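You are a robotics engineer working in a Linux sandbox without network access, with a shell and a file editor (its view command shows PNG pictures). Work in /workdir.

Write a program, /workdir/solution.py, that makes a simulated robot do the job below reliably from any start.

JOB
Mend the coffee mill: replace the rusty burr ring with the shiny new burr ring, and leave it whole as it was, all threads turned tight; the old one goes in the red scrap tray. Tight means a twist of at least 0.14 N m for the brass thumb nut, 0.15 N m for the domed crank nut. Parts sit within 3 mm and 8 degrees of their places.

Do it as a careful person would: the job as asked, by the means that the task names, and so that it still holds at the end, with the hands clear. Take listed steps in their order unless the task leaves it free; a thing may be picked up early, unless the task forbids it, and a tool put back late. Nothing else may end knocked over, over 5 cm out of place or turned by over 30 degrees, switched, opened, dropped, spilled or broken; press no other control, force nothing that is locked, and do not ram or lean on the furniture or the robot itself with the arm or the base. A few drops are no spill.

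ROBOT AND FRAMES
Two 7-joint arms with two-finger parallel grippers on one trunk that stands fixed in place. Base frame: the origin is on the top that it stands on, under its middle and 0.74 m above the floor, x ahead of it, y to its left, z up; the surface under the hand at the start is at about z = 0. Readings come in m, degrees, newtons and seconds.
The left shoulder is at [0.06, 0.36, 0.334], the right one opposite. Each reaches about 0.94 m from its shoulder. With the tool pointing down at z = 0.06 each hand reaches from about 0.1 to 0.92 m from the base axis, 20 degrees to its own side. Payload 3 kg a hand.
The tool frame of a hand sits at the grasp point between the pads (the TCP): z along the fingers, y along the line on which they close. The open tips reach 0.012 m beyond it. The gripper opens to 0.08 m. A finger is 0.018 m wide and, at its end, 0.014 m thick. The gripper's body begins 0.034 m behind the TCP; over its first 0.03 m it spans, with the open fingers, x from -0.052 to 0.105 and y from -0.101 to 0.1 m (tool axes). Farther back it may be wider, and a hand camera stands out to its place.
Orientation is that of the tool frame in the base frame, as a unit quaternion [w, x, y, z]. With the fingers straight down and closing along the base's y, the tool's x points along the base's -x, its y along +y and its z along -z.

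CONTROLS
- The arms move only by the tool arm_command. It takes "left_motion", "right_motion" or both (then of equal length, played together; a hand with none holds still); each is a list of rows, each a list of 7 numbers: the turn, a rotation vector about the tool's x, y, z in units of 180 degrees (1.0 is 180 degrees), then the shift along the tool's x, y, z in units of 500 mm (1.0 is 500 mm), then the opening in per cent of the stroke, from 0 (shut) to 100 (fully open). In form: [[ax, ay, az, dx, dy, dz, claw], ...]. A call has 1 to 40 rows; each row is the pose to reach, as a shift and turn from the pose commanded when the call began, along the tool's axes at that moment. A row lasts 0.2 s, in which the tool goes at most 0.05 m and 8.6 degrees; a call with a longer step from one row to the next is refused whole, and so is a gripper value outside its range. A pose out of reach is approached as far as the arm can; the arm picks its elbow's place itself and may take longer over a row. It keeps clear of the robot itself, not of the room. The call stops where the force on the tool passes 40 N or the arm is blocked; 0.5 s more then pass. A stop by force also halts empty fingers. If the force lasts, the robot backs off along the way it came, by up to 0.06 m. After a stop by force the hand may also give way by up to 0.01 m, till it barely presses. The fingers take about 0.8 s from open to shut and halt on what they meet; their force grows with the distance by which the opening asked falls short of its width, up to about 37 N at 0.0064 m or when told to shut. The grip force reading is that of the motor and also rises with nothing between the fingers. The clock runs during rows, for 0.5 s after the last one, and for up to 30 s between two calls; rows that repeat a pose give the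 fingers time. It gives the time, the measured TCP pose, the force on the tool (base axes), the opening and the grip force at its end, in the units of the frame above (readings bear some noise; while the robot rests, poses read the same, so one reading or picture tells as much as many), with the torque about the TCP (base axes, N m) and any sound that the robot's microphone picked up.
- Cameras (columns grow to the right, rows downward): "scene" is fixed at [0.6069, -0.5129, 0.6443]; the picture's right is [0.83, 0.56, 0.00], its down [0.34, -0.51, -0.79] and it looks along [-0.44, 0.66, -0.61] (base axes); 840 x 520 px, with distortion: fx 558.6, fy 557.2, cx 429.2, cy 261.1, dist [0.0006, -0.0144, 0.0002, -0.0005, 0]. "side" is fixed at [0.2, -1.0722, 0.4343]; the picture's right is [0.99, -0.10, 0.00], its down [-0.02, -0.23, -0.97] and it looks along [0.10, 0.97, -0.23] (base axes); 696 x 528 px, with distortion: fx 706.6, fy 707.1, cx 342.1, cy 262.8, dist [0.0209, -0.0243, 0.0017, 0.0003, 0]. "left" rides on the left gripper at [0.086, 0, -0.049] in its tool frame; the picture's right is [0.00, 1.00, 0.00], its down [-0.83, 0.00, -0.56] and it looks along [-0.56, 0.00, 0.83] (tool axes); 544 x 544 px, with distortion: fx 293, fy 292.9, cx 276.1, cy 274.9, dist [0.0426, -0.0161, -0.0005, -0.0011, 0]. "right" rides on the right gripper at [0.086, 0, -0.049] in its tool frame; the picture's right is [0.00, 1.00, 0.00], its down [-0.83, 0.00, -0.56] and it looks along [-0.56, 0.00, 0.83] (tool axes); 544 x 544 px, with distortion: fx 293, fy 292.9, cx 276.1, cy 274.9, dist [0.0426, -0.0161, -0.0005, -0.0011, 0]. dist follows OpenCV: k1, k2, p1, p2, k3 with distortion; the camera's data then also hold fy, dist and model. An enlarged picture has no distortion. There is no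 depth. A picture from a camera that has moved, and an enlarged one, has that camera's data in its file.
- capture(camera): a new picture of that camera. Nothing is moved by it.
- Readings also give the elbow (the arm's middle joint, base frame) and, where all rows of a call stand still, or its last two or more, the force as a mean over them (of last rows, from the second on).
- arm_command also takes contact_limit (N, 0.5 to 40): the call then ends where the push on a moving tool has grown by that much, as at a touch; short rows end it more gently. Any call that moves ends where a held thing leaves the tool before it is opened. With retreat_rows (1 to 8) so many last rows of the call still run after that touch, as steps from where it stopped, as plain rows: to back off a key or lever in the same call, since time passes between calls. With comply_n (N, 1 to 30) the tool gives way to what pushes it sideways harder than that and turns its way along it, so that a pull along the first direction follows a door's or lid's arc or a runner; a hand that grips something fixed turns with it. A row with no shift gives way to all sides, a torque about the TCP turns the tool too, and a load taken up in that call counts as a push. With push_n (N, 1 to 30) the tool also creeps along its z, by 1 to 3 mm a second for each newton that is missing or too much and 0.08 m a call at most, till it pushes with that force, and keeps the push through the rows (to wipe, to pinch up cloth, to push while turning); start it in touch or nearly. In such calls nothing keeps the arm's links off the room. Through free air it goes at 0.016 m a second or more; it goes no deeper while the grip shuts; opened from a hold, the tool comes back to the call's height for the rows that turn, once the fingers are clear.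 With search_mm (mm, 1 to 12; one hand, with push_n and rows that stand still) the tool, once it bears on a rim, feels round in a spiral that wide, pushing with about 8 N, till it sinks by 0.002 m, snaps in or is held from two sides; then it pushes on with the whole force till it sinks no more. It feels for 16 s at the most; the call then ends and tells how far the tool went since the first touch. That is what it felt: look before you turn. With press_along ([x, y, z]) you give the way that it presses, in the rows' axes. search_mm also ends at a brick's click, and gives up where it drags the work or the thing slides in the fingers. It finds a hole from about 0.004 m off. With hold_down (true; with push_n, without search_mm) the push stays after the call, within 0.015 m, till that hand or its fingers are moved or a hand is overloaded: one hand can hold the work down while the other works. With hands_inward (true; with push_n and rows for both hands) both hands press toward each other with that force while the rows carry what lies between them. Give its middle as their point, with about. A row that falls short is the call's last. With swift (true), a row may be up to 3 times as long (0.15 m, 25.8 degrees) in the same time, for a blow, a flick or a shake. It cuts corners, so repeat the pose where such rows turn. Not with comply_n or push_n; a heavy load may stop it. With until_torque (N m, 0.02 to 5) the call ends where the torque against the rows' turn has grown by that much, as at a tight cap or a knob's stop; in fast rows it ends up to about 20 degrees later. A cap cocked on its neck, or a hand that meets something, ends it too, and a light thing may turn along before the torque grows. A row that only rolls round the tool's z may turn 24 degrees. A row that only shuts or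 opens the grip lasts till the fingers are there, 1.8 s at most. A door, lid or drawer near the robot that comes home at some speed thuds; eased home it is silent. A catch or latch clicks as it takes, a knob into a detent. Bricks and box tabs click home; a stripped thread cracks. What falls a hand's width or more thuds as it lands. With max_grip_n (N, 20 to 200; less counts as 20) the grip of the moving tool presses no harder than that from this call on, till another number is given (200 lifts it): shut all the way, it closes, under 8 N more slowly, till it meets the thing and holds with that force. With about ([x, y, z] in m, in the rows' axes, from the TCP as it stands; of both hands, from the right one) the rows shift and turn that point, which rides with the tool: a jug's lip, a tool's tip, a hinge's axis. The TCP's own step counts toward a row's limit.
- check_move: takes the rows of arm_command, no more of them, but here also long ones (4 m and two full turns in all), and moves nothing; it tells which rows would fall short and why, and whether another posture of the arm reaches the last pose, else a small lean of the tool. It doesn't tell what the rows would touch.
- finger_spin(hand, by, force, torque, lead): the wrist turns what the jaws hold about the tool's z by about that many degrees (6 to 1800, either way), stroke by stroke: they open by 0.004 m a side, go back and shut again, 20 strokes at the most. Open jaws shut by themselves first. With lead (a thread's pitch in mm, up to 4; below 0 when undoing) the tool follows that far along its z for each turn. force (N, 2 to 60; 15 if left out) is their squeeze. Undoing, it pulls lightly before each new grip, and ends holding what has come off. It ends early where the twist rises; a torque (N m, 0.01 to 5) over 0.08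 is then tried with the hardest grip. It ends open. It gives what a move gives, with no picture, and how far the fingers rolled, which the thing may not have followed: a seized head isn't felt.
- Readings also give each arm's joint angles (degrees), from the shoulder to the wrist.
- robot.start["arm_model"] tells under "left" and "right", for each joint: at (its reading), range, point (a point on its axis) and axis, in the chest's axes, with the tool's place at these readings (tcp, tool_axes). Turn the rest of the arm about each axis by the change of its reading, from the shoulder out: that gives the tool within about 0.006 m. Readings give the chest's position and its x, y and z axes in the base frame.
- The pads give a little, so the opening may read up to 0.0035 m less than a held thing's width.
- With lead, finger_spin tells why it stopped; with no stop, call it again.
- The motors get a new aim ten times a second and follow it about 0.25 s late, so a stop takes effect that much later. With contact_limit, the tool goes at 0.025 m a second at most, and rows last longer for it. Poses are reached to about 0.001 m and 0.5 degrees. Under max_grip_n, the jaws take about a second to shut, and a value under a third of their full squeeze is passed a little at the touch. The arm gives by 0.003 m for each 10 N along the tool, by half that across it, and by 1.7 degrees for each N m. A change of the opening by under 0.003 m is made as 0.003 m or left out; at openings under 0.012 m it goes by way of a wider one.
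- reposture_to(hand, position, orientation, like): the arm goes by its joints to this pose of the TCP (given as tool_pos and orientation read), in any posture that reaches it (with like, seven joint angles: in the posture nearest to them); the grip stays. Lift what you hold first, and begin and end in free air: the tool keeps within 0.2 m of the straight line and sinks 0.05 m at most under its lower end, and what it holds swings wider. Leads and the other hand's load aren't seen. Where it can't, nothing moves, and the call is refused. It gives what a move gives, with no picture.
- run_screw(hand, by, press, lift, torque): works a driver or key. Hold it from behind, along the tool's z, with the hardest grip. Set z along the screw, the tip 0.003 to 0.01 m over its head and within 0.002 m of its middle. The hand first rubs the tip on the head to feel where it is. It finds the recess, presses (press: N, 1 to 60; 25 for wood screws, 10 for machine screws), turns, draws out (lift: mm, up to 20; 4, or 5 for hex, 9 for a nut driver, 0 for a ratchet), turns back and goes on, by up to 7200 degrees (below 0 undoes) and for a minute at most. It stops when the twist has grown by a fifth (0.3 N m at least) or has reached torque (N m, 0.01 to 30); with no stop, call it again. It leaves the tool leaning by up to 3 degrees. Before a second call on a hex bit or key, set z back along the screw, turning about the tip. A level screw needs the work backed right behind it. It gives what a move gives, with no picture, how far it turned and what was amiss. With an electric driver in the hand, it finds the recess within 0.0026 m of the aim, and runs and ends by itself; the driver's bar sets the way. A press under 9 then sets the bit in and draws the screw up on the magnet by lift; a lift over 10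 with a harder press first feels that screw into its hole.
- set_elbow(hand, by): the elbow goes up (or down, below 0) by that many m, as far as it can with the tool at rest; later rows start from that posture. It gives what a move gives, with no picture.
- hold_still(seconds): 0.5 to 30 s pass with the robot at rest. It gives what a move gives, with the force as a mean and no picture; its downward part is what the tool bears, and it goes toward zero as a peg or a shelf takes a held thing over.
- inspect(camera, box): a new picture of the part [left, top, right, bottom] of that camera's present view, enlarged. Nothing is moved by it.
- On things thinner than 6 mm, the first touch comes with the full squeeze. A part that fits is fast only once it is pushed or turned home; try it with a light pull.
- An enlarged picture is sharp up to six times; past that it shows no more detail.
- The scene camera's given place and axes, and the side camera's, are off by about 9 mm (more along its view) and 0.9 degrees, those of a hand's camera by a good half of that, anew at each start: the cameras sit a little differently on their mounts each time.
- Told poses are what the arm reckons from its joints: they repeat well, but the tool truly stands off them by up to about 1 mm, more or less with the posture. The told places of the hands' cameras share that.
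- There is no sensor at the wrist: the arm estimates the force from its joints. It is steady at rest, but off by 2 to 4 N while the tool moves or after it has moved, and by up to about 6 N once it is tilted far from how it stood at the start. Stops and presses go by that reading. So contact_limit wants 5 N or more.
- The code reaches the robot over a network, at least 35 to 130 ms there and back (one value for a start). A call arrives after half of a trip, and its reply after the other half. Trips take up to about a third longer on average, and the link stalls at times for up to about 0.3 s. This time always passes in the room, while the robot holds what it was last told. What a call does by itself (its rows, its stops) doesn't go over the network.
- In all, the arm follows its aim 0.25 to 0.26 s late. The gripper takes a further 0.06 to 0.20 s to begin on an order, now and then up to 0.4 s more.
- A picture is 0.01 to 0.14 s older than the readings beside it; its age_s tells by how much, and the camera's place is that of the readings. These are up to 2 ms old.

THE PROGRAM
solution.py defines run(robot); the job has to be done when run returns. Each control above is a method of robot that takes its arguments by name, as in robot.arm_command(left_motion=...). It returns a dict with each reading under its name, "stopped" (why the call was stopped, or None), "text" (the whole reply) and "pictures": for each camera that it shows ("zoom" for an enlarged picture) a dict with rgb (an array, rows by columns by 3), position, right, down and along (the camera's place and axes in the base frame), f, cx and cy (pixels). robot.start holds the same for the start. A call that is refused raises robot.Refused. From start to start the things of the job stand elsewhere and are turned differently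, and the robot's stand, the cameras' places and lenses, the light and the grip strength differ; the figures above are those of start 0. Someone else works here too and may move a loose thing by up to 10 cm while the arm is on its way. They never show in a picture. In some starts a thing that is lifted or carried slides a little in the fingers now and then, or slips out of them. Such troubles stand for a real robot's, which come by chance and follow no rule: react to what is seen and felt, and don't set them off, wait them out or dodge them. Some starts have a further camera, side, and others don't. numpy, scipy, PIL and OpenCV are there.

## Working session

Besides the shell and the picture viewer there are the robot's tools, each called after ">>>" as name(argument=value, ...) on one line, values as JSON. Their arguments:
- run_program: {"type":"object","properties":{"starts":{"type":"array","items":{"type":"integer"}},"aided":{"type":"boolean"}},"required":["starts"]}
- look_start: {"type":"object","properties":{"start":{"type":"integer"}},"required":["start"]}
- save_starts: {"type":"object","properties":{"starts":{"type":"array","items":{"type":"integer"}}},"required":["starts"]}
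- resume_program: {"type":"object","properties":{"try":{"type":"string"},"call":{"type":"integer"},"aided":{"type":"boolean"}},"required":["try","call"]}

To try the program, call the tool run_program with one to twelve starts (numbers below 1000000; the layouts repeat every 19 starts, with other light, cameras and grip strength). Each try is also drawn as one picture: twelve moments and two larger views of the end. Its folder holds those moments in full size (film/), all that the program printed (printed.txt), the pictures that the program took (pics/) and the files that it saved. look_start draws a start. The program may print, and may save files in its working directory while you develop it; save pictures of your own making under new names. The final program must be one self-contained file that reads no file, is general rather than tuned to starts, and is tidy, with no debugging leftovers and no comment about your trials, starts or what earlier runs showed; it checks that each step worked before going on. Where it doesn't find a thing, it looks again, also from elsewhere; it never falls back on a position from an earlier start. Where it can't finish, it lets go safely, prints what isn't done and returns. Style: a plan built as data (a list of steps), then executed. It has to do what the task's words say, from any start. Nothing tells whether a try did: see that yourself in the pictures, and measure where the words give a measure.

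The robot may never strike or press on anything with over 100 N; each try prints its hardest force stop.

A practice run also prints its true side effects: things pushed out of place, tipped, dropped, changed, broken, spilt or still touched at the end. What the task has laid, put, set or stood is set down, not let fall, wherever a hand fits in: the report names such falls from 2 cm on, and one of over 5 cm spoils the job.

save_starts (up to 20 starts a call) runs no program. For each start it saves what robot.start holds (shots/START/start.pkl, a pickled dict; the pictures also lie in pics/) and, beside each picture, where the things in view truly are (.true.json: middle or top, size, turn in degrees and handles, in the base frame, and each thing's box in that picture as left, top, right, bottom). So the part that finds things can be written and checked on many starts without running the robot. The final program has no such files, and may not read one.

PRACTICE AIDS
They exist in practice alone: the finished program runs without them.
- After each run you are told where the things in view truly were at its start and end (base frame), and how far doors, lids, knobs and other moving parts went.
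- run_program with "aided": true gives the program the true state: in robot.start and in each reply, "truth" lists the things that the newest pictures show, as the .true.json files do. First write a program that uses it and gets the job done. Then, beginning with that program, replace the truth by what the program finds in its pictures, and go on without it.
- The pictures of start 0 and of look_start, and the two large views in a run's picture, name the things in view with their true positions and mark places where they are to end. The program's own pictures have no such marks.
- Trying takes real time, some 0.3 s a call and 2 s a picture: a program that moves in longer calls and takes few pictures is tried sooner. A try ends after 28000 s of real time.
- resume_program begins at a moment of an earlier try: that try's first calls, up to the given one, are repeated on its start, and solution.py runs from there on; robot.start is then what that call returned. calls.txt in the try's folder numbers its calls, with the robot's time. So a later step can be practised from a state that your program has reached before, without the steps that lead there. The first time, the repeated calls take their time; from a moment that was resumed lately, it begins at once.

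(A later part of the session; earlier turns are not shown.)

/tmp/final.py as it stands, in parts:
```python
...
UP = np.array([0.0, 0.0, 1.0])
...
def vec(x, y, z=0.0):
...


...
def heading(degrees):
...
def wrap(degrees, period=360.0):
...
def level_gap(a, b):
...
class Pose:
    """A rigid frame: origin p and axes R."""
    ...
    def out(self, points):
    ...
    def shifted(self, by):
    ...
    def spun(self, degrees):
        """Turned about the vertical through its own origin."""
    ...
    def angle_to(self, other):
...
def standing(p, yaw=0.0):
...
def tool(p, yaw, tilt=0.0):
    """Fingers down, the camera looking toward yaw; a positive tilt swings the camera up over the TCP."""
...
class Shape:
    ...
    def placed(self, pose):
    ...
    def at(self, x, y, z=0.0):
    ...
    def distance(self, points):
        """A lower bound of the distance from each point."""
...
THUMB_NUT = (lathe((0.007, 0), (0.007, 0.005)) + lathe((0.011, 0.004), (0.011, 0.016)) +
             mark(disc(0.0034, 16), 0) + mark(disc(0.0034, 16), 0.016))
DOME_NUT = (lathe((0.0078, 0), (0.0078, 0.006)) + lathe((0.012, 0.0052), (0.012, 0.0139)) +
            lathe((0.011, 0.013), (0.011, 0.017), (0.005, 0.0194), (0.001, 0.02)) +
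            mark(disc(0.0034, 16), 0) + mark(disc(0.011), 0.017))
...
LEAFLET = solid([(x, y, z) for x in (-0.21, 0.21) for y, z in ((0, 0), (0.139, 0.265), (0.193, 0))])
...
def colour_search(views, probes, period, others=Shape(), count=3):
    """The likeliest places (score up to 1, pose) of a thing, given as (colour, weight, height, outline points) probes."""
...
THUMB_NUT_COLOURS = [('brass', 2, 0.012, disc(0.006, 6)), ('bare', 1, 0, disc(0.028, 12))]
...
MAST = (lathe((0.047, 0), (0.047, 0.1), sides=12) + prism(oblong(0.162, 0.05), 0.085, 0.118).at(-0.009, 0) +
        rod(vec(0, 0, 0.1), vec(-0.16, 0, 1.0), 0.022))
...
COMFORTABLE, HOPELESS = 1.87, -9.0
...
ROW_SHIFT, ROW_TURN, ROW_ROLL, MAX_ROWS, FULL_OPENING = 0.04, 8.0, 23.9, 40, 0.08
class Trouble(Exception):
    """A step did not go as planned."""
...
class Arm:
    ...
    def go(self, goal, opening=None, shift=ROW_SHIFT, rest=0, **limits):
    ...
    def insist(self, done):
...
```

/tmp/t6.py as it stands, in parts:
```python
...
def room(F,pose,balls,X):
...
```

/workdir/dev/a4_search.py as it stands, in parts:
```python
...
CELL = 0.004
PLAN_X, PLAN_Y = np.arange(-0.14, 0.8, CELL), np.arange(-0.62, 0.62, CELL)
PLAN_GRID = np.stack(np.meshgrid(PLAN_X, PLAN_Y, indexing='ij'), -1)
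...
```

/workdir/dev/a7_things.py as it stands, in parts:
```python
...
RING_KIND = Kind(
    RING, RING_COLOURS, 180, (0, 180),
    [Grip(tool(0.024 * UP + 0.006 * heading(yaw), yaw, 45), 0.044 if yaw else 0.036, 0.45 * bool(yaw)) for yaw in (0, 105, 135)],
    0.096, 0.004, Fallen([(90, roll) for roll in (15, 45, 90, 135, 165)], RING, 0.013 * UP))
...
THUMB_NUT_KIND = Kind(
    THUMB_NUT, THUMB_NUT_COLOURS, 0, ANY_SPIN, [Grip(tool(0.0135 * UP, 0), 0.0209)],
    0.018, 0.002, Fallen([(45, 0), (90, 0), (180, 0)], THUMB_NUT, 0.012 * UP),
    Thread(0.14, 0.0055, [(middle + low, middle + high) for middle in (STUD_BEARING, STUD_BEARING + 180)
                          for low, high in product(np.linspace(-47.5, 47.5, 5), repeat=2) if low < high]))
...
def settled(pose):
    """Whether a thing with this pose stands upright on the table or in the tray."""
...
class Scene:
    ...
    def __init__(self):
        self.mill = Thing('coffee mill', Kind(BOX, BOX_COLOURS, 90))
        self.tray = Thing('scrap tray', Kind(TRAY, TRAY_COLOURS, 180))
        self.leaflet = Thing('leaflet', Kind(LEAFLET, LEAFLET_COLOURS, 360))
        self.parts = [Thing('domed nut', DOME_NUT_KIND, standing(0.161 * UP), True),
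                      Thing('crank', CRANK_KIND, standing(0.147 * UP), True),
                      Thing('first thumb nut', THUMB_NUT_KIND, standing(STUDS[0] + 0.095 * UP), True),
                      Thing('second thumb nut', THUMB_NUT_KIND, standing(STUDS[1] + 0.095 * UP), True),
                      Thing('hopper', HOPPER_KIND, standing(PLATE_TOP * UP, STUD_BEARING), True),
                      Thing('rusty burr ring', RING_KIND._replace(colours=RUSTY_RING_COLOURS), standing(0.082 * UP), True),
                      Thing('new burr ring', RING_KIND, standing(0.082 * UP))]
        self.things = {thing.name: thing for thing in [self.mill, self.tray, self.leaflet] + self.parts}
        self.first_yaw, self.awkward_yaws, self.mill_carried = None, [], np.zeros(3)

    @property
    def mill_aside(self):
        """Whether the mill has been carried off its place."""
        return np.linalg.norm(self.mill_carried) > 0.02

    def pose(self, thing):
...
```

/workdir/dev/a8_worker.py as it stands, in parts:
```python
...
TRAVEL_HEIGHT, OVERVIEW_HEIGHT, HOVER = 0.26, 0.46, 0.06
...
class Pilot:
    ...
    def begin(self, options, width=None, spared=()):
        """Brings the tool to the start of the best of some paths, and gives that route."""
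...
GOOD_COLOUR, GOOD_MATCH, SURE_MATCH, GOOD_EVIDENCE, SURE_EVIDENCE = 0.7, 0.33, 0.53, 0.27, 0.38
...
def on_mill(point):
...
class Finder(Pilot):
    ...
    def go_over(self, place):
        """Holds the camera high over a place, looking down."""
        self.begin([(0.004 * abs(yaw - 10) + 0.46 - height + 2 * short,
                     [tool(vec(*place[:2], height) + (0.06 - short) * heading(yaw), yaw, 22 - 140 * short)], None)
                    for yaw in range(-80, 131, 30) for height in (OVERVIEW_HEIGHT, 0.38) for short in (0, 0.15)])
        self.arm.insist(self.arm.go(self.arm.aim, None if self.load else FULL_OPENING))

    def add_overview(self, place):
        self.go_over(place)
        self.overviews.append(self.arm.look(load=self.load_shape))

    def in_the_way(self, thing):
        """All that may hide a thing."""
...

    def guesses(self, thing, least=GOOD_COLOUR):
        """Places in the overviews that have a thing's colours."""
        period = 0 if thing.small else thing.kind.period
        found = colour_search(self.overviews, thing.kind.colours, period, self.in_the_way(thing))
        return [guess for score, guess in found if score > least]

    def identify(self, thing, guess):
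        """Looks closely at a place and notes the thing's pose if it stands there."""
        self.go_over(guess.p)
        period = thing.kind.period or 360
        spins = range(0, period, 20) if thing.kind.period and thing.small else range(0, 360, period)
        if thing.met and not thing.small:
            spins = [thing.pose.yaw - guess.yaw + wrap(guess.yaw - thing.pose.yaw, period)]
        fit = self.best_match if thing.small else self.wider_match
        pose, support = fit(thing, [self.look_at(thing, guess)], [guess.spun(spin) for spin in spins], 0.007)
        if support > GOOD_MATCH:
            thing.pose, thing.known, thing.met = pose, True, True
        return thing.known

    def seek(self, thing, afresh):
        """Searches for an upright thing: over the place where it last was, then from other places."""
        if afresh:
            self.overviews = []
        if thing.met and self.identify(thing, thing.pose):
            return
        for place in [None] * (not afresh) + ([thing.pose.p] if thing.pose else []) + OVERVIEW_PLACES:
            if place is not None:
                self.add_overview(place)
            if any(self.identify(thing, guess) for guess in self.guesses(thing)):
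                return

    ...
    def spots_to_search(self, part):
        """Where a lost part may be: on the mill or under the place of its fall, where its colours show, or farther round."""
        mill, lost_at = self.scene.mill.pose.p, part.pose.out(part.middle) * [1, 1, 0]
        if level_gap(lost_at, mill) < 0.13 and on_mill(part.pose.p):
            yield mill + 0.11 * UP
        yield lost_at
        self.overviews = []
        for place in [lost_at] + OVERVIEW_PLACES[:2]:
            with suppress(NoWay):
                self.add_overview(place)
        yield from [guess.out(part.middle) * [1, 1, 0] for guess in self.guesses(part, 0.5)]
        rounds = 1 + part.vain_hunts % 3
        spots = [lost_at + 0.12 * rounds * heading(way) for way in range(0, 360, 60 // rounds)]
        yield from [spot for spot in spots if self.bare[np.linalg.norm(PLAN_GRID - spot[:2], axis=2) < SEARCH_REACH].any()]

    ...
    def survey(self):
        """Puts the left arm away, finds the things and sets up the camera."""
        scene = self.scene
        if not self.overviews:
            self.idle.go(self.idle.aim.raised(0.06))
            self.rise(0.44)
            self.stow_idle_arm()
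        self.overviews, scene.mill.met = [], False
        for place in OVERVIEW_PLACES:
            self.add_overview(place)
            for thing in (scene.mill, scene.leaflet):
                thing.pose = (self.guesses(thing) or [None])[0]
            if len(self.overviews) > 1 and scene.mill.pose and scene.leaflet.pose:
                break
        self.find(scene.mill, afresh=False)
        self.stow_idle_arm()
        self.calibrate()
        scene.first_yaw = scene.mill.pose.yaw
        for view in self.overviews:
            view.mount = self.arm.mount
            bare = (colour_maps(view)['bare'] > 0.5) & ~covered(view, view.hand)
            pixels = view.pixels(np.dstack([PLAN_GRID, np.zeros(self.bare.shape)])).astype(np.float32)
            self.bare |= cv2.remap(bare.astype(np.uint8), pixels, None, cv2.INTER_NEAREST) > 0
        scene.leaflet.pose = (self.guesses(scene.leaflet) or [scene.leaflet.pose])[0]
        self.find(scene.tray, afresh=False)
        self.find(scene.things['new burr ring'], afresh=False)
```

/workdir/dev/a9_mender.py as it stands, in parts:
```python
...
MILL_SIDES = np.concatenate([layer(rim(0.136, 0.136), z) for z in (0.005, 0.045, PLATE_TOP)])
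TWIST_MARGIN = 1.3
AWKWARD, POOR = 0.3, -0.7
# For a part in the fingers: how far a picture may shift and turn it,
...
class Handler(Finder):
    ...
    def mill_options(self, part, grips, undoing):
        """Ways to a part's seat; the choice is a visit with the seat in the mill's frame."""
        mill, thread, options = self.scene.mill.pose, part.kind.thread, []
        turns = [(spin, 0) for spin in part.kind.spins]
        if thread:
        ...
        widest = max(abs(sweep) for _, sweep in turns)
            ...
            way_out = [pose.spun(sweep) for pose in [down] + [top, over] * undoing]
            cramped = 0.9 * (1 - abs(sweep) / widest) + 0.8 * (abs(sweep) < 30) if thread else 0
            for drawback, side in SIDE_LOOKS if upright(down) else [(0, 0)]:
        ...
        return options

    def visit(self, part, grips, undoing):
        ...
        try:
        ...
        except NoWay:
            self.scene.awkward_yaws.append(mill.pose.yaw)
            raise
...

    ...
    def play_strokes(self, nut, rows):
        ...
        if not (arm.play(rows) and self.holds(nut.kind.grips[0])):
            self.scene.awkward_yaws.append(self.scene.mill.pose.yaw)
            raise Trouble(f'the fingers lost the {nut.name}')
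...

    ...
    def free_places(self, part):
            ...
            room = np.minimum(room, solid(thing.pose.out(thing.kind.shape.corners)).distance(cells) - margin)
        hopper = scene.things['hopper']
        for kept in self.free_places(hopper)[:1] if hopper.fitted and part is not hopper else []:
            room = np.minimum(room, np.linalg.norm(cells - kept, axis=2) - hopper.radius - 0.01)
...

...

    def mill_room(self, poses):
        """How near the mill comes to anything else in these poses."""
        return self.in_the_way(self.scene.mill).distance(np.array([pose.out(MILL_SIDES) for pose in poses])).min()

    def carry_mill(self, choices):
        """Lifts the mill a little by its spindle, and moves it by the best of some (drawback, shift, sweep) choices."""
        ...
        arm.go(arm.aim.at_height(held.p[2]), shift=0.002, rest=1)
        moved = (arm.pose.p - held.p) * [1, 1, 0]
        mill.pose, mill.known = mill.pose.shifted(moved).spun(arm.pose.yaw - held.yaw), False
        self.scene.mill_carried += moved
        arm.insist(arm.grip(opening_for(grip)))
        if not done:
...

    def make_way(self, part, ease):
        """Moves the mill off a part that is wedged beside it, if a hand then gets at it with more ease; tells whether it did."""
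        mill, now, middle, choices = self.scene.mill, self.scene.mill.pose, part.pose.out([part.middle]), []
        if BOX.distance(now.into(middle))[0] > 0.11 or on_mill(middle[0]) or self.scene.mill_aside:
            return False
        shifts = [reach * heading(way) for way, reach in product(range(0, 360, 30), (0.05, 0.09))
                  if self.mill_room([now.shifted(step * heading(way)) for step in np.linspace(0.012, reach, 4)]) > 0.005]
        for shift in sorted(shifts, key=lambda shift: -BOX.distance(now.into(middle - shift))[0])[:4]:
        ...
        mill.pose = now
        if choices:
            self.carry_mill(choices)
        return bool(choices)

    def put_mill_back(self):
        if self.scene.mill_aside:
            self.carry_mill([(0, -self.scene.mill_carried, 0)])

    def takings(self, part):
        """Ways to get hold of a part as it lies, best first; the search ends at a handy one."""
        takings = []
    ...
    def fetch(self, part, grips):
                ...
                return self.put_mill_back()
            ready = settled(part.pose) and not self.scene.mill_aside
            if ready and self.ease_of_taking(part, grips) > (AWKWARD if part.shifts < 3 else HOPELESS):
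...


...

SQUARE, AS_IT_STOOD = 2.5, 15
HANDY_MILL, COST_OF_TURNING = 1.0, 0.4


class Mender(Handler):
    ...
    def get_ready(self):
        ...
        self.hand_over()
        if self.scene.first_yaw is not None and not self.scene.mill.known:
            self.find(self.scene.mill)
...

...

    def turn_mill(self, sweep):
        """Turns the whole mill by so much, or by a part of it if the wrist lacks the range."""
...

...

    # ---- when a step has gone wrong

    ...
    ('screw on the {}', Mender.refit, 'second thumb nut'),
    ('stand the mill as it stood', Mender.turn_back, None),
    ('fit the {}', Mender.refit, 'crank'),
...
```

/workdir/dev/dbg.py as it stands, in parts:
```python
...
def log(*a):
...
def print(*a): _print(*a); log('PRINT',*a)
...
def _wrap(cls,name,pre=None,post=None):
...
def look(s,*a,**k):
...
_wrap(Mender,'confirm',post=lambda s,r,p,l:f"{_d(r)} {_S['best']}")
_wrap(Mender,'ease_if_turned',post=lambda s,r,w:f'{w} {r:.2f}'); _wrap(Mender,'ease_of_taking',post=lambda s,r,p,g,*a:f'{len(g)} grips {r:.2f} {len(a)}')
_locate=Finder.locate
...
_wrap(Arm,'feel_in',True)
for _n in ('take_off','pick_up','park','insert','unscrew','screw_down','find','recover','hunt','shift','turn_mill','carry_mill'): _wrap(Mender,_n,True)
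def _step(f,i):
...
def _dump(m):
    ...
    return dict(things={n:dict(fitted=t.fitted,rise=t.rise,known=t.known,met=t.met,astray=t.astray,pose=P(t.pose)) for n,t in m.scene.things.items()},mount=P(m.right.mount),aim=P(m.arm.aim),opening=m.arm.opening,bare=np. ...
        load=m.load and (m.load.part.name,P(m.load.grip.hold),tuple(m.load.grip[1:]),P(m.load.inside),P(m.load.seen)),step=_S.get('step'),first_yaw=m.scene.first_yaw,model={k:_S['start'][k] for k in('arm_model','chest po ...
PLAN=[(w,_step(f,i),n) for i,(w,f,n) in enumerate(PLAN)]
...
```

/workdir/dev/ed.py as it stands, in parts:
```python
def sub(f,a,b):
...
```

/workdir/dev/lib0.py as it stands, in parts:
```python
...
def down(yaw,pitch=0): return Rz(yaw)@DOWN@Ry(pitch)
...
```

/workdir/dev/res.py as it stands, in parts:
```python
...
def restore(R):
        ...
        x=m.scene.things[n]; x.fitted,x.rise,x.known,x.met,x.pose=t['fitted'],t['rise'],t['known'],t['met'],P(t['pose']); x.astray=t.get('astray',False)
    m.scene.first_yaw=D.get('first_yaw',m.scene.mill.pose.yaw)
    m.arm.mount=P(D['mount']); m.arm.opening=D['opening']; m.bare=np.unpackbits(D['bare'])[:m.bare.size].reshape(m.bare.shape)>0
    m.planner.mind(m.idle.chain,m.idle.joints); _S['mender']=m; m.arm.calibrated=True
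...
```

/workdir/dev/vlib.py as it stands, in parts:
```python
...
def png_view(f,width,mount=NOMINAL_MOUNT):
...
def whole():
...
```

```bash
cd /workdir; n=$(grep -n "STEP lay_aside second" runs/070_start223/log.txt | head -1 | cut -d: -f1); sed -n "$n,$((n+92))p" runs/070_start223/log.txt | sed 's/hopper\[[^]]*\][^]]*\]//; s/rusty\[[^]]*\][^]]*\]//' | cut -c1-250
```

```text
STEP lay_aside second thumb nut call 140 t331.3
  =ease_if_turned  0 1.35
  take_off second thumb nut 
  travel  merit 1.35 to (0.1713,0.0278,0.2600|40.9,180.0) end (0.1713,0.0278,0.2600|28.4,180.0) q[  74.  -19.   -0.  151.   -0.   49. -147.]
    #141 t335.2 Rarm5 p[0.4358, -0.0203, 0.2605] F[-0.7, 0.5, -0.5] Tz-0.21 w0.0348 g0.0 J[36, -2, 6, 132, 0, 50, 12]  
    #142 t339.8 Rrep0 p[0.1714, 0.0281, 0.2597] F[-1.3, 0.2, 0.7] Tz-0.01 w0.0348 g0.0 J[74, -19, 0, 151, 0, 49, -147]  
    #143 t340.7 Rarm1 p[0.1714, 0.0281, 0.2598] F[-1.3, 0.2, 0.8] Tz-0.02 w0.0348 g0.2 J[74, -19, 0, 151, 0, 49, -147]  
    #145 t341.8 Rarm2 p[0.1714, 0.0281, 0.2598] F[-1.2, 0.2, 0.8] Tz-0.01 w0.0348 g0.1 J[74, -19, 0, 151, 0, 49, -147]  
    #147 t343.4 Rarm4 p[0.1715, 0.0278, 0.2602] F[-2.1, 0.8, 0.5] Tz-0.09 w0.0348 g0.2 J[64, -20, 10, 151, 4, 49, -90]  
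  =best_match coffee mill (0.1719,0.0273,0.0000|-64.2,0.0) ([146, 148], 0.79) was (0.1713,0.0278,0.0000|-64.1,0.0)
    #149 t345.5 Rarm3 p[0.1077, 0.0497, 0.2] F[0.1, 2.5, 0.6] Tz-0.15 w0.0348 g0.1 J[67, -11, 16, 152, 5, 38, -81]  
    #150 t346.5 Rarm1 p[0.1075, 0.0496, 0.1996] F[-0.4, 2.4, 0.1] Tz-0.12 w0.0298 g0.1 J[68, -11, 16, 152, 5, 38, -81]  
    #151 t347.3 Rarm1 p[0.1071, 0.0495, 0.174] F[-0.2, 0.9, 0.5] Tz-0.09 w0.0298 g0.0 J[67, -7, 17, 153, 4, 33, -80]  
    #152 t350.6 Rarm13 p[0.1077, 0.0498, 0.1143] F[-1.1, 1.5, 0.9] Tz0.02 w0.0298 g0.2 J[66, 4, 17, 154, -2, 23, -76]  
    #153 t351.8 Rarm1 p[0.1072, 0.0489, 0.1142] F[-1.7, -1.7, 1.9] Tz-0.02 w0.0206 g39.9 J[66, 4, 17, 154, -2, 23, -76]  
        T 
  unscrew second thumb nut 
    #154 t363.2 Rarm34 p[0.1073, 0.0502, 0.1138] F[-0.8, 0.5, 0.1] Tz-0.02 w0.0211 g40.4 J[64, 4, 19, 154, -4, 23, -123]  
        T thumb[([0.436, -0.02, 0.008], 76.0, 0), ([0.106, 0.049, 0.104], 175.0, 0)] 
    #155 t374.9 Rarm35 p[0.1071, 0.0506, 0.1145] F[-5.3, 4.0, 0.3] Tz-0.04 w0.0211 g40.1 J[63, 4, 20, 154, -4, 22, -122]  
        T box[([0.17, 0.027, 0.087], -64.0, 0)]  thumb[([0.436, -0.02, 0.008], 76.0, 0), ([0.106, 0.05, 0.104], 56.0, 0)]
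    #156 t387.8 Rarm35 p[0.1072, 0.0508, 0.1142] F[-3.1, 4.9, -0.1] Tz-0.08 w0.0211 g40.2 J[62, 4, 20, 154, -4, 23, -123]  
        T thumb[([0.436, -0.02, 0.008], 76.0, 0), ([0.106, 0.05, 0.105], -62.0, 0)] 
    #157 t400.6 Rarm35 p[0.1073, 0.0505, 0.1136] F[-2.6, 2.9, -0.5] Tz-0.09 w0.0211 g40.2 J[62, 4, 20, 154, -4, 23, -122]  
        T box[([0.169, 0.027, 0.087], -64.0, 0)]  thumb[([0.436, -0.02, 0.008], 76.0, 0), ([0.105, 0.049, 0.106], 178.0, 0)] 
    #158 t412.4 Rarm35 p[0.107, 0.0508, 0.1137] F[-3.2, 4.8, -1.3] Tz0.06 w0.0211 g40.3 J[63, 4, 20, 154, -4, 22, -122]  
        T thumb[([0.436, -0.02, 0.008], 76.0, 0), ([0.104, 0.05, 0.106], 60.0, 0)] 
    #159 t425.1 Rarm35 p[0.1067, 0.0507, 0.1139] F[-4.2, 6.2, 0.5] Tz-0.15 w0.0211 g40.3 J[64, 4, 19, 154, -4, 22, -122]  
        T box[([0.167, 0.027, 0.087], -64.0, 0)]  thumb[([0.436, -0.02, 0.008], 76.0, 0), ([0.103, 0.049, 0.107], -58.0, 0)] 
    #160 t438.0 Rarm35 p[0.1055, 0.05, 0.1133] F[-9.3, 3.8, -0.1] Tz-0.07 w0.0206 g39.4 J[64, 4, 19, 154, -3, 22, -122]  
        T box[([0.165, 0.025, 0.087], -64.0, 0)]  thumb[([0.436, -0.02, 0.008], 76.0, 0), ([0.1, 0.047, 0.108], 163.0, 0)] 
    #161 t438.8 Rarm1 p[0.1053, 0.05, 0.1131] F[-4.8, 2.5, -0.1] Tz-0.04 w0.0206 g40.2 J[64, 4, 19, 154, -4, 22, -122]  
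        T box[([0.164, 0.025, 0.087], -64.0, 0)]
    #162 t451.0 Rarm35 p[0.1041, 0.0505, 0.1134] F[-7.7, 4.7, -0.2] Tz-0.03 w0.0206 g40.2 J[64, 4, 20, 154, -3, 22, -122]  
        T box[([0.162, 0.025, 0.087], -64.0, 0)]  thumb[([0.436, -0.02, 0.008], 76.0, 0), ([0.098, 0.047, 0.108], -17.0, 0)] 
    #163 t451.8 Rarm1 p[0.1041, 0.0507, 0.1133] F[-4.4, 4.2, -0.3] Tz0.0 w0.0206 g39.9 J[64, 4, 20, 154, -4, 22, -122]  
        T 
    #164 t463.1 Rarm35 p[0.1069, 0.0474, 0.114] F[-0.4, -8.4, -0.7] Tz-0.81 w0.0185 g40.0 J[63, 3, 20, 155, -5, 22, -119]  
        T box[([0.161, 0.026, 0.087], -58.0, 0)]  thumb[([0.436, -0.02, 0.008], 76.0, 0), ([0.095, 0.041, 0.109], 57.0, 0)] 
    #165 t463.9 Rarm1 p[0.1069, 0.0474, 0.114] F[-3.4, -5.6, 0.1] Tz-0.77 w0.0185 g40.1 J[63, 3, 20, 155, -5, 22, -119]  
    #166 t476.8 Rarm35 p[0.1034, 0.049, 0.1149] F[-10.2, 3.2, 1.4] Tz-0.13 w0.0 g29.1 J[54, 4, 29, 154, -6, 22, -120]  
        T box[([0.151, 0.021, 0.087], -53.0, 1)]  thumb[([0.436, -0.02, 0.008], 76.0, 0), ([0.084, 0.03, 0.11], -68.0, 1)] 
PRINT To take off the second thumb nut: the fingers lost the second thumb nut
  recover  
    #167 t478.4 Rarm5 p[0.1062, 0.0484, 0.1346] F[-3.0, 0.8, -0.1] Tz-0.19 w0.0 g29.9 J[53, 0, 30, 154, 1, 26, -125]  
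        T box[([0.151, 0.022, 0.087], -53.0, 0)]  thumb[([0.436, -0.02, 0.008], 76.0, 0), ([0.083, 0.031, 0.109], -68.0, 0)] 
    #168 t479.5 Rarm2 p[0.1061, 0.0485, 0.1999] F[-0.6, 1.3, -1.0] Tz-0.23 w0.0 g28.2 J[55, -12, 30, 153, 10, 38, -132]  
    #169 t480.7 Rarm3 p[0.1712, 0.0276, 0.2604] F[-1.6, 0.0, -1.1] Tz-0.22 w0.0 g29.7 J[53, -21, 21, 151, 10, 49, -142]  
  find coffee mill 
  travel  merit 1.97 to (0.2310,0.0377,0.4600|-170.0,158.0) end (0.2310,0.0377,0.4600|-170.0,158.0) q[ 59. -14.  -0. 114.  16.  95.  48.]
    #170 t486.1 Rrep0 p[0.2307, 0.0379, 0.4602] F[-0.8, 1.4, 0.0] Tz-0.22 w0.0 g29.3 J[57, -14, 2, 114, 17, 95, 48]  
    #171 t486.9 Rarm1 p[0.2307, 0.0379, 0.4601] F[-1.0, 1.3, -0.1] Tz-0.21 w0.0 g30.0 J[57, -14, 2, 114, 17, 95, 48]  
    #173 t488.7 Rarm1 p[0.2306, 0.0379, 0.46] F[-0.9, 1.3, -0.1] Tz-0.22 w0.0799 g0.0 J[57, -14, 2, 114, 17, 95, 48]  
  =best_match coffee mill (0.1727,0.0269,0.0000|-64.3,0.0) ([174], 0.13) was (0.1719,0.0273,0.0000|-64.2,0.0)
  =best_match coffee mill (0.1716,0.0382,0.0000|-53.3,0.0) ([174], 0.23) was (0.1719,0.0273,0.0000|-64.2,0.0)
  travel  merit 1.97 to (0.2310,0.0377,0.4600|-170.0,158.0) end (0.2310,0.0377,0.4600|-170.0,158.0) q[ 59. -14.  -0. 114.  16.  95.  48.]
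    #175 t493.1 Rrep0 p[0.2306, 0.0379, 0.46] F[-0.9, 1.2, -0.1] Tz-0.21 w0.0799 g0.0 J[57, -14, 2, 114, 17, 95, 48]  
    #176 t494.0 Rarm1 p[0.2306, 0.0379, 0.46] F[-0.8, 1.2, -0.2] Tz-0.23 w0.0799 g0.1 J[57, -14, 2, 114, 17, 95, 48]  
    #178 t494.9 Rarm1 p[0.2306, 0.0379, 0.46] F[-0.9, 1.2, -0.2] Tz-0.22 w0.0799 g0.1 J[57, -14, 2, 114, 17, 95, 48]  
  =guesses coffee mill ['(0.1480,0.0200,0.0000|36.0,0.0)']
  travel  merit 1.96 to (0.2071,0.0304,0.4600|-170.0,158.0) end (0.2071,0.0304,0.4600|-170.0,158.0) q[ 62. -18.  -1. 118.  17.  94.  50.]
    #180 t496.3 Rrep0 p[0.2071, 0.0306, 0.4601] F[-1.0, 1.1, -0.9] Tz-0.25 w0.0799 g0.1 J[61, -17, 0, 118, 17, 94, 50]  
    #181 t497.1 Rarm1 p[0.2072, 0.0306, 0.4602] F[-1.0, 0.8, -0.9] Tz-0.25 w0.0799 g0.0 J[61, -17, 0, 118, 17, 94, 50]  
    #183 t498.0 Rarm1 p[0.2072, 0.0306, 0.4602] F[-1.0, 0.9, -0.8] Tz-0.24 w0.0799 g0.0 J[61, -17, 0, 118, 17, 94, 50]  
  =best_match coffee mill (0.1504,0.0220,0.0000|-53.4,0.0) ([184], 0.78) was (0.1719,0.0273,0.0000|-64.2,0.0)
STEP lay_aside second thumb nut call 184 t498.0
  =ease_if_turned  0 -0.75
  =ease_if_turned  -90 -9.00
  =ease_if_turned  -75 -9.00
  =ease_if_turned  -60 -9.00
  =ease_if_turned  -45 -9.00
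  =ease_if_turned  -30 -9.00
  =ease_if_turned  -15 -9.00
  =ease_if_turned  15 -9.00
  =ease_if_turned  30 -9.00
  =ease_if_turned  45 -9.00
  =ease_if_turned  60 -9.00
  =ease_if_turned  75 -9.00
  =ease_if_turned  90 -9.00
  take_off second thumb nut 
  travel  merit -0.25 to (0.1504,0.0220,0.2600|75.4,180.0) end (0.1504,0.0220,0.2600|39.1,180.0) q[  76.  -21.    1.  153.    0.   49. -179.]
    #185 t505.3 Rrep0 p[0.1505, 0.0216, 0.2601] F[-2.0, 0.1, -0.5] Tz0.02 w0.0799 g0.1 J[76, -22, 0, 153, 0, 49, -179]  
    #186 t506.1 Rarm1 p[0.1505, 0.0216, 0.2601] F[-1.9, 0.1, -0.6] Tz0.02 w0.0799 g0.1 J[76, -22, 1, 153, 0, 49, -179]  
  CHECK right hand would fall short: row 4, 5 (row 4: the arm would meet the robot's body; short by 0.011 m and 0.0 degrees; another posture of the arm reaches the last pose)
  travel  merit -0.47 to (0.1504,0.0220,0.2600|-44.6,180.0) end (0.1504,0.0220,0.2600|39.1,180.0) q[ 76. -21.   1. 153.   0.  49. -59.]
    #188 t510.1 Rrep0 p[0.1504, 0.0218, 0.2596] F[0.5, 0.5, -0.6] Tz-0.1 w0.0799 g0.0 J[74, -22, 2, 153, 1, 49, -59]  
    #189 t510.9 Rarm1 p[0.1504, 0.0218, 0.2597] F[0.5, 0.5, -0.6] Tz-0.1 w0.0799 g0.1 J[74, -22, 2, 153, 1, 49, -60]  
  CHECK right hand would fall short: row 4, 5 (row 4: the arm would meet the robot's body; short by 0.019 m and 0.0 degrees; another posture of the arm reaches the last pose)
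  travel  merit -0.95 to (0.1504,0.0220,0.2600|15.4,180.0) end (0.1504,0.0220,0.2600|39.1,180.0) q[  76.  -21.    1.  153.    0.   49. -119.]
    #191 t513.4 Rrep0 p[0.1503, 0.022, 0.2594] F[-0.7, 1.2, -0.4] Tz-0.07 w0.0799 g0.1 J[76, -21, 1, 153, 0, 49, -119]  
    #192 t514.3 Rarm1 p[0.1504, 0.022, 0.2603] F[-1.2, 0.9, 0.6] Tz-0.04 w0.0799 g0.2 J[76, -22, 1, 153, 0, 49, -119]  
  CHECK right hand would fall short: row 3, 4 (row 3: the arm would meet the robot's body; short by 0.011 m and 0.0 degrees; another posture of the arm reaches the last pose)
PRINT To take off the second thumb nut: the hand finds no way there
```

```bash
cd /workdir; cat > /tmp/t8.py <<'E'
exec(open('/workdir/dev/vlib.py').read())
v=png_view('/workdir/runs/069_start206/pics/456_zoom.png',0.08)
others=(whole().placed(standing(vec(.201,.124),-96))+THUMB_NUT.at(.268,-.055)+DOME_NUT.at(.34,-.031)+LEAFLET.placed(standing(vec(.613,.075),-91)@Pose((0,-0.0965,0)))+MAST)
for s,g in colour_search([v],THUMB_NUT_COLOURS,0,others,5): print(round(s,2),g.p.round(3))
E
python3 /tmp/t8.py
```

```text
0.73 [0.768 0.392 0.   ]
0.65 [0.332 0.076 0.   ]
0.6 [ 0.768 -0.316  0.   ]
0.59 [0.768 0.428 0.   ]
0.54 [ 0.34  -0.036  0.   ]
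```

```bash
cd /workdir; cat > /tmp/drift.py <<'E'
import re,glob,ast,numpy as np,sys
rows=[]
for f in sorted(glob.glob('runs/0[5-9]*/log.txt')):
    if int(f[5:8])<int(sys.argv[1]): continue
    box=None; cur=None
    for l in open(f):
        m=re.search(r'box\[\(\[([^\]]*)\], ([-\d.]+)',l)
        if m: box=np.array([float(x) for x in m[1].split(',')[:2]]+[float(m[2])])
        if cur and (l.startswith(('STEP','PRINT','  =confirm','  =check_load','  travel'))):
            if cur['J'] and 'thumb' in cur['n']: rows.append((f[5:-8],cur['n'],cur['calls'],cur['J'],(box-cur['box'])*[1000,1000,1],max(cur['F'])))
            cur=None
        if l.startswith(('  unscrew','  screw_down')) and box is not None: cur=dict(n=l.strip(),box=box,calls=0,J=None,F=[0])
        m=re.search(r'Rarm(\d+) .*F(\[[^\]]*\]).*J(\[[^\]]*\])',l)
        if cur and m and int(m[1])>=30:
            cur['calls']+=1; cur['J']=m[3]; cur['F'].append(np.hypot(*eval(m[2])[:2]))
by={}
for r in rows: by.setdefault(r[2],[]).append(np.hypot(*r[4][:2]))
for k in sorted(by): print('calls',k,'n',len(by[k]),'mean %.1f max %.1f'%(np.mean(by[k]),max(by[k])))
for r in rows:
    if np.hypot(*r[4][:2])>3.5: print(r[0],int(r[0].split('start')[1])%19,r[1],r[2],r[3],r[4].round(),round(r[5]))
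E
python3 /tmp/drift.py 50
```

```text
calls 7 n 34 mean 1.4 max 4.1
calls 8 n 36 mean 1.4 max 5.0
calls 10 n 2 mean 12.9 max 20.9
060_start78 2 unscrew second thumb nut 8 [43, 19, 14, 130, -9, 31, -120] [0. 5. 0.] 7
060_start79 3 unscrew second thumb nut 8 [53, 25, 21, 122, -15, 35, -123] [-2.  3.  1.] 7
060_start79 3 screw_down first thumb nut 7 [75, 25, -14, 121, 10, 35, -60] [ 4.  1. -2.] 5
060_start82 6 unscrew second thumb nut 8 [56, 28, 19, 117, -14, 37, -104] [-2.  3.  1.] 5
060_start83 7 unscrew second thumb nut 8 [54, 35, 16, 104, -13, 43, -119] [-3.  3.  1.] 6
063_start90 14 unscrew second thumb nut 10 [35, 5, 47, 154, -10, 22, -118] [-5.  0.  0.] 8
070_start223 14 unscrew second thumb nut 10 [54, 4, 29, 154, -6, 22, -120] [-20.  -6.  11.] 11
```

```bash
cd /workdir; python3 - <<'E'
exec(open('/workdir/dev/ed.py').read())
# ---- searches go on past places that the arm can't get over
sub('a4_search.py',"np.arange(-0.14, 0.8, CELL)","np.arange(-0.14, 0.7, CELL)")
f='a8_worker.py'
sub(f,'''        """Holds the camera high over a place, looking down."""
        self.begin([(0.004 * abs(yaw - 10) + 0.46 - height + 2 * short,
                     [tool(vec(*place[:2], height) + (0.06 - short) * heading(yaw), yaw, 22 - 140 * short)], None)
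                    for yaw in range(-80, 131, 30) for height in (OVERVIEW_HEIGHT, 0.38) for short in (0, 0.15)])
        self.arm.insist(self.arm.go(self.arm.aim, None if self.load else FULL_OPENING))

    def add_overview(self, place):
        self.go_over(place)
        self.overviews.append(self.arm.look(load=self.load_shape))
''','''        """Holds the camera high over a place, looking down; tells whether the arm gets there."""
        try:
            self.begin([(0.004 * abs(yaw - 10) + 0.46 - height + 2 * short,
                         [tool(vec(*place[:2], height) + (0.06 - short) * heading(yaw), yaw, 22 - 140 * short)], None)
                        for yaw in range(-80, 131, 30) for height in (OVERVIEW_HEIGHT, 0.38) for short in (0, 0.15)])
        except NoWay:
            return False
        self.arm.insist(self.arm.go(self.arm.aim, None if self.load else FULL_OPENING))
        return True

    def add_overview(self, place):
        if self.go_over(place):
            self.overviews.append(self.arm.look(load=self.load_shape))
''')
sub(f,'''    def guesses(self, thing, least=GOOD_COLOUR):
        """Places in the overviews that have a thing's colours."""
        period = 0 if thing.small else thing.kind.period
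        found = colour_search(self.overviews, thing.kind.colours, period, self.in_the_way(thing))
''','''    def guesses(self, thing, least=GOOD_COLOUR):
        """Places in the overviews that have a thing's colours."""
        period = 0 if thing.small else thing.kind.period
        found = colour_search(self.overviews, thing.kind.colours, period, self.in_the_way(thing)) if self.overviews else []
''')
sub(f,'''        self.go_over(guess.p)
        period = thing.kind.period or 360
''','''        if not self.go_over(guess.p):
            return False
        period = thing.kind.period or 360
''')
sub(f,'''            with suppress(NoWay):
                self.add_overview(place)
''','''            self.add_overview(place)
''')
sub(f,"scene.first_yaw = scene.mill.pose.yaw","scene.mill_home = scene.mill.pose")
# ---- moving the mill
sub('a7_things.py','''        self.first_yaw, self.awkward_yaws, self.mill_carried = None, [], np.zeros(3)

    @property
    def mill_aside(self):
        """Whether the mill has been carried off its place."""
        return np.linalg.norm(self.mill_carried) > 0.02
''','''        # Poses of the mill: as it was found, as it stood before it made way for a part, and where work on it went wrong
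        self.mill_home, self.mill_berth, self.awkward_poses = None, None, []
''')
f='a9_mender.py'
sub(f,"""            self.scene.awkward_yaws.append(mill.pose.yaw)""","""            self.scene.awkward_poses.append(mill.pose)""")
sub(f,"""            self.scene.awkward_yaws.append(self.scene.mill.pose.yaw)""","""            self.scene.awkward_poses.append(self.scene.mill.pose)""")
sub(f,"""0.9 * (1 - abs(sweep) / widest) + 0.8 * (abs(sweep) < 30) if thread else 0""","""0.9 * (1 - abs(sweep) / widest) + 0.5 * (abs(sweep) < 60) + 0.5 * (abs(sweep) < 30) if thread else 0""")
sub(f,"""        hopper = scene.things['hopper']
        for kept""","""        room, hopper = np.minimum(room, np.linalg.norm(cells - scene.mill_home.p, axis=2) - 0.11), scene.things['hopper']
        for kept""")
sub(f,'''    def mill_room(self, poses):
        """How near the mill comes to anything else in these poses."""
        return self.in_the_way(self.scene.mill).distance(np.array([pose.out(MILL_SIDES) for pose in poses])).min()
''','''    def mill_squeeze(self, shift, sweep):
        """How much room the mill would lack in a move, beside the things that it comes nearer to."""
        mill = self.scene.mill
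        sides = [mill.pose.shifted(share * shift).spun(share * sweep).out(MILL_SIDES) for share in np.linspace(0, 1, 10)]
        gaps = self.in_the_way(mill).distance(np.array(sides))
        return MILL_CLEARANCE - gaps[gaps < gaps[0] - 0.001].min(initial=MILL_CLEARANCE)
''')
sub(f,'''        moved = (arm.pose.p - held.p) * [1, 1, 0]
        mill.pose, mill.known = mill.pose.shifted(moved).spun(arm.pose.yaw - held.yaw), False
        self.scene.mill_carried += moved
''','''        mill.pose, mill.known = mill.pose.shifted((arm.pose.p - held.p) * [1, 1, 0]).spun(arm.pose.yaw - held.yaw), False
''')
sub(f,'''    def make_way(self, part, ease):''','''    def return_mill(self, pose):
        """Brings the mill back to a pose, turning and shifting it in the order that leaves it room."""
        mill = self.scene.mill
        for _ in range(5):
            shift, sweep = pose.p - mill.pose.p, wrap(pose.yaw - mill.pose.yaw)
            moves = [(0, 0 * UP, sweep), (1, 0 * UP, sweep / 2)] * bool(abs(sweep) > SAME_YAW)
            moves += [(0.5, shift, 0)] * bool(np.linalg.norm(shift) > SAME_PLACE)
            if not moves:
                return
            self.carry_mill([(drawback + 200 * self.mill_squeeze(*move), *move) for drawback, *move in moves])
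        raise Trouble('the mill does not go back to its place')

    def make_way(self, part, ease):''')
sub(f,"on_mill(middle[0]) or self.scene.mill_aside:","on_mill(middle[0]) or self.scene.mill_berth:")
sub(f,'''                  if self.mill_room([now.shifted(step * heading(way)) for step in np.linspace(0.012, reach, 4)]) > 0.005]''',
'''                  if self.mill_squeeze(reach * heading(way), 0) < 0.003]''')
sub(f,'''        if choices:
            self.carry_mill(choices)
        return bool(choices)

    def put_mill_back(self):
        if self.scene.mill_aside:
            self.carry_mill([(0, -self.scene.mill_carried, 0)])
''','''        if choices:
            self.scene.mill_berth = now
            self.carry_mill(choices)
        return bool(choices)

    def put_mill_back(self):
        if self.scene.mill_berth:
            self.return_mill(self.scene.mill_berth)
            self.scene.mill_berth = None
''')
sub(f,"ready = settled(part.pose) and not self.scene.mill_aside","ready = settled(part.pose) and not self.scene.mill_berth")
sub(f,"TWIST_MARGIN = 1.3\n","MILL_CLEARANCE, SAME_PLACE, SAME_YAW = 0.008, 0.02, 15\nTWIST_MARGIN = 1.3\n")
sub(f,"""SQUARE, AS_IT_STOOD = 2.5, 15
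HANDY_MILL, COST_OF_TURNING = 1.0, 0.4
""","""SQUARE, HANDY_MILL = 2.5, 1.0
# (drawback, shift, sweep)
MILL_MOVES = ([(0.4 + 0.001 * abs(sweep), 0 * UP, sweep) for sweep in range(-90, 91, 15) if sweep] +
              [(0.55, 0.04 * heading(way), 0) for way in range(0, 360, 45)])
""")
sub(f,"if self.scene.first_yaw is not None and not self.scene.mill.known:","if self.scene.mill_home and not self.scene.mill.known:")
s=open('dev/'+f).read()
i=s.index("    def turn_mill(self, sweep):"); j=s.index("    # ---- when a step has gone wrong")
s=s[:i]+'''    def ease_if_moved(self, shift, sweep):
        """The merit of the worst way to the thumb nuts and the ring, were the mill shifted and turned by so much."""
        scene, mill = self.scene, self.scene.mill
        if self.mill_squeeze(shift, sweep) > 0:
            return HOPELESS
        now, mill.pose = mill.pose, mill.pose.shifted(shift).spun(sweep)
        merits = [self.ease(self.mill_options(part, part.kind.grips, True), part.kind.grips[0].width, [mill])
                  for part in scene.parts if part.kind is THUMB_NUT_KIND or part.kind is RING_KIND]
        mishaps = sum(mill.pose.angle_to(pose) < SAME_YAW and level_gap(mill.pose.p, pose.p) < SAME_PLACE
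                      for pose in scene.awkward_poses)
        mill.pose = now
        return min(merits) - 0.5 * mishaps

    def make_handy(self, part):
        """Ahead of the work on a thumb nut, turns or shifts the mill if the hand has too little room as it stands."""
        for _ in range(3 if part.kind is THUMB_NUT_KIND and not self.load else 0):
            ease = self.ease_if_moved(0 * UP, 0)
            choices = [(drawback - self.ease_if_moved(*move), *move) for drawback, *move in MILL_MOVES if ease < HANDY_MILL]
            better = [choice for choice in choices if -choice[0] > ease]
            if not better:
                return
            self.carry_mill(better)

    def restore_mill(self):
        self.return_mill(self.scene.mill_home)

'''+s[j:]
s=s.replace("Mender.turn_back","Mender.restore_mill")
open('dev/'+f,'w').write(s)
# ---- development helpers
sub('dbg.py',"_wrap(Mender,'ease_if_turned',post=lambda s,r,w:f'{w} {r:.2f}')","_wrap(Mender,'ease_if_moved',post=lambda s,r,d,w:f'{d.round(3)} {w} {r:.2f}')")
sub('dbg.py',"'turn_mill','carry_mill'","'return_mill','carry_mill'")
sub('dbg.py',"first_yaw=m.scene.first_yaw","home=P(m.scene.mill_home)")
sub('res.py',"    m.scene.first_yaw=D.get('first_yaw',m.scene.mill.pose.yaw)\n","    m.scene.mill_home=P(D.get('home')) or m.scene.mill.pose.spun(D.get('first_yaw',m.scene.mill.pose.yaw)-m.scene.mill.pose.yaw)\n")
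E
grep -n "first_yaw\|mill_aside\|mill_carried\|mill_room\|awkward_yaws\|turn_mill\|ease_if_turned" dev/*.py /tmp/t7.py; sed -n 52,90p dev/mock.py
```

```text
dev/a9_mender.py:479:    def return_mill(self, pose):
dev/a9_mender.py:509:            self.return_mill(self.scene.mill_berth)
dev/a9_mender.py:659:        self.return_mill(self.scene.mill_home)
dev/dbg.py:79:for _n in ('take_off','pick_up','park','insert','unscrew','screw_down','find','recover','hunt','shift','return_mill','carry_mill'): _wrap(Mender,_n,True)
dev/mock.py:56:    turns=[]; Mender.ease_if_turned=turned
dev/mock.py:70:_eot=Mender.ease_of_taking; _confirm=Mender.confirm; _turned=Mender.ease_if_turned; _close=Mender.close_on; _travel=Mender.travel; _swing=Arm.swing
dev/res.py:16:    m.scene.mill_home=P(D.get('home')) or m.scene.mill.pose.spun(D.get('first_yaw',m.scene.mill.pose.yaw)-m.scene.mill.pose.yaw)
    yaws=iter([0,-9,3,-3,0]*3); Mender.confirm=lambda s,p,l:(_confirm(s,p,l),standing(0*UP,next(yaws) if p.name=='crank' else 0))[1]
    Mender.locate=lambda s,p,v,spot,r:Sighting(righted(p.pose),0.7,0.7)
    def turned(s,w):
        r=_turned(s,w); turns.append((w,round(float(r),2))); return r
    turns=[]; Mender.ease_if_turned=turned
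    def eot(s,*a):
        r=_eot(s,*a)
        if verbose: print('       ease',a[0].name,len(a),round(float(r),2))
        return r
    Mender.ease_of_taking=eot
    M=Mender(R); cur=['']; t0=time.time()
    for words,action,name in PLAN:
        cur[0]=f'{words.split()[0]} {name}'
        try: M.get_ready(); action(M,*[M.scene.things[name]] if name else [])
        except Trouble as e: print('FAIL',n,cur[0],e); __import__('traceback').print_exc(); break
        if name and action is Mender.lay_aside: parks.append(M.scene.things[name].pose.p[:2].round(2).tolist())
        if action is Mender.survey: M.bare&=(PLAN_GRID[...,1]>{6:-0.42,11:-0.42,17:-0.42,5:-0.46}.get(n,-0.56))
    print(n,f'sim {R.t:.0f}s cpu {time.time()-t0:.0f}s pics {R.pics} swings {len(merits)} left {sum(m[1][0]=="l" for m in merits)}',sorted(merits)[:3],min(rooms),turns,'\n     HIGH',[h for h in highs if h[1]>0.27],'\n     PARK',parks,flush=True); return M
_eot=Mender.ease_of_taking; _confirm=Mender.confirm; _turned=Mender.ease_if_turned; _close=Mender.close_on; _travel=Mender.travel; _swing=Arm.swing
if __name__=='__main__':
    for n in map(int,sys.argv[1].split(',')): trial(n,layout(n),len(sys.argv)>2)
```

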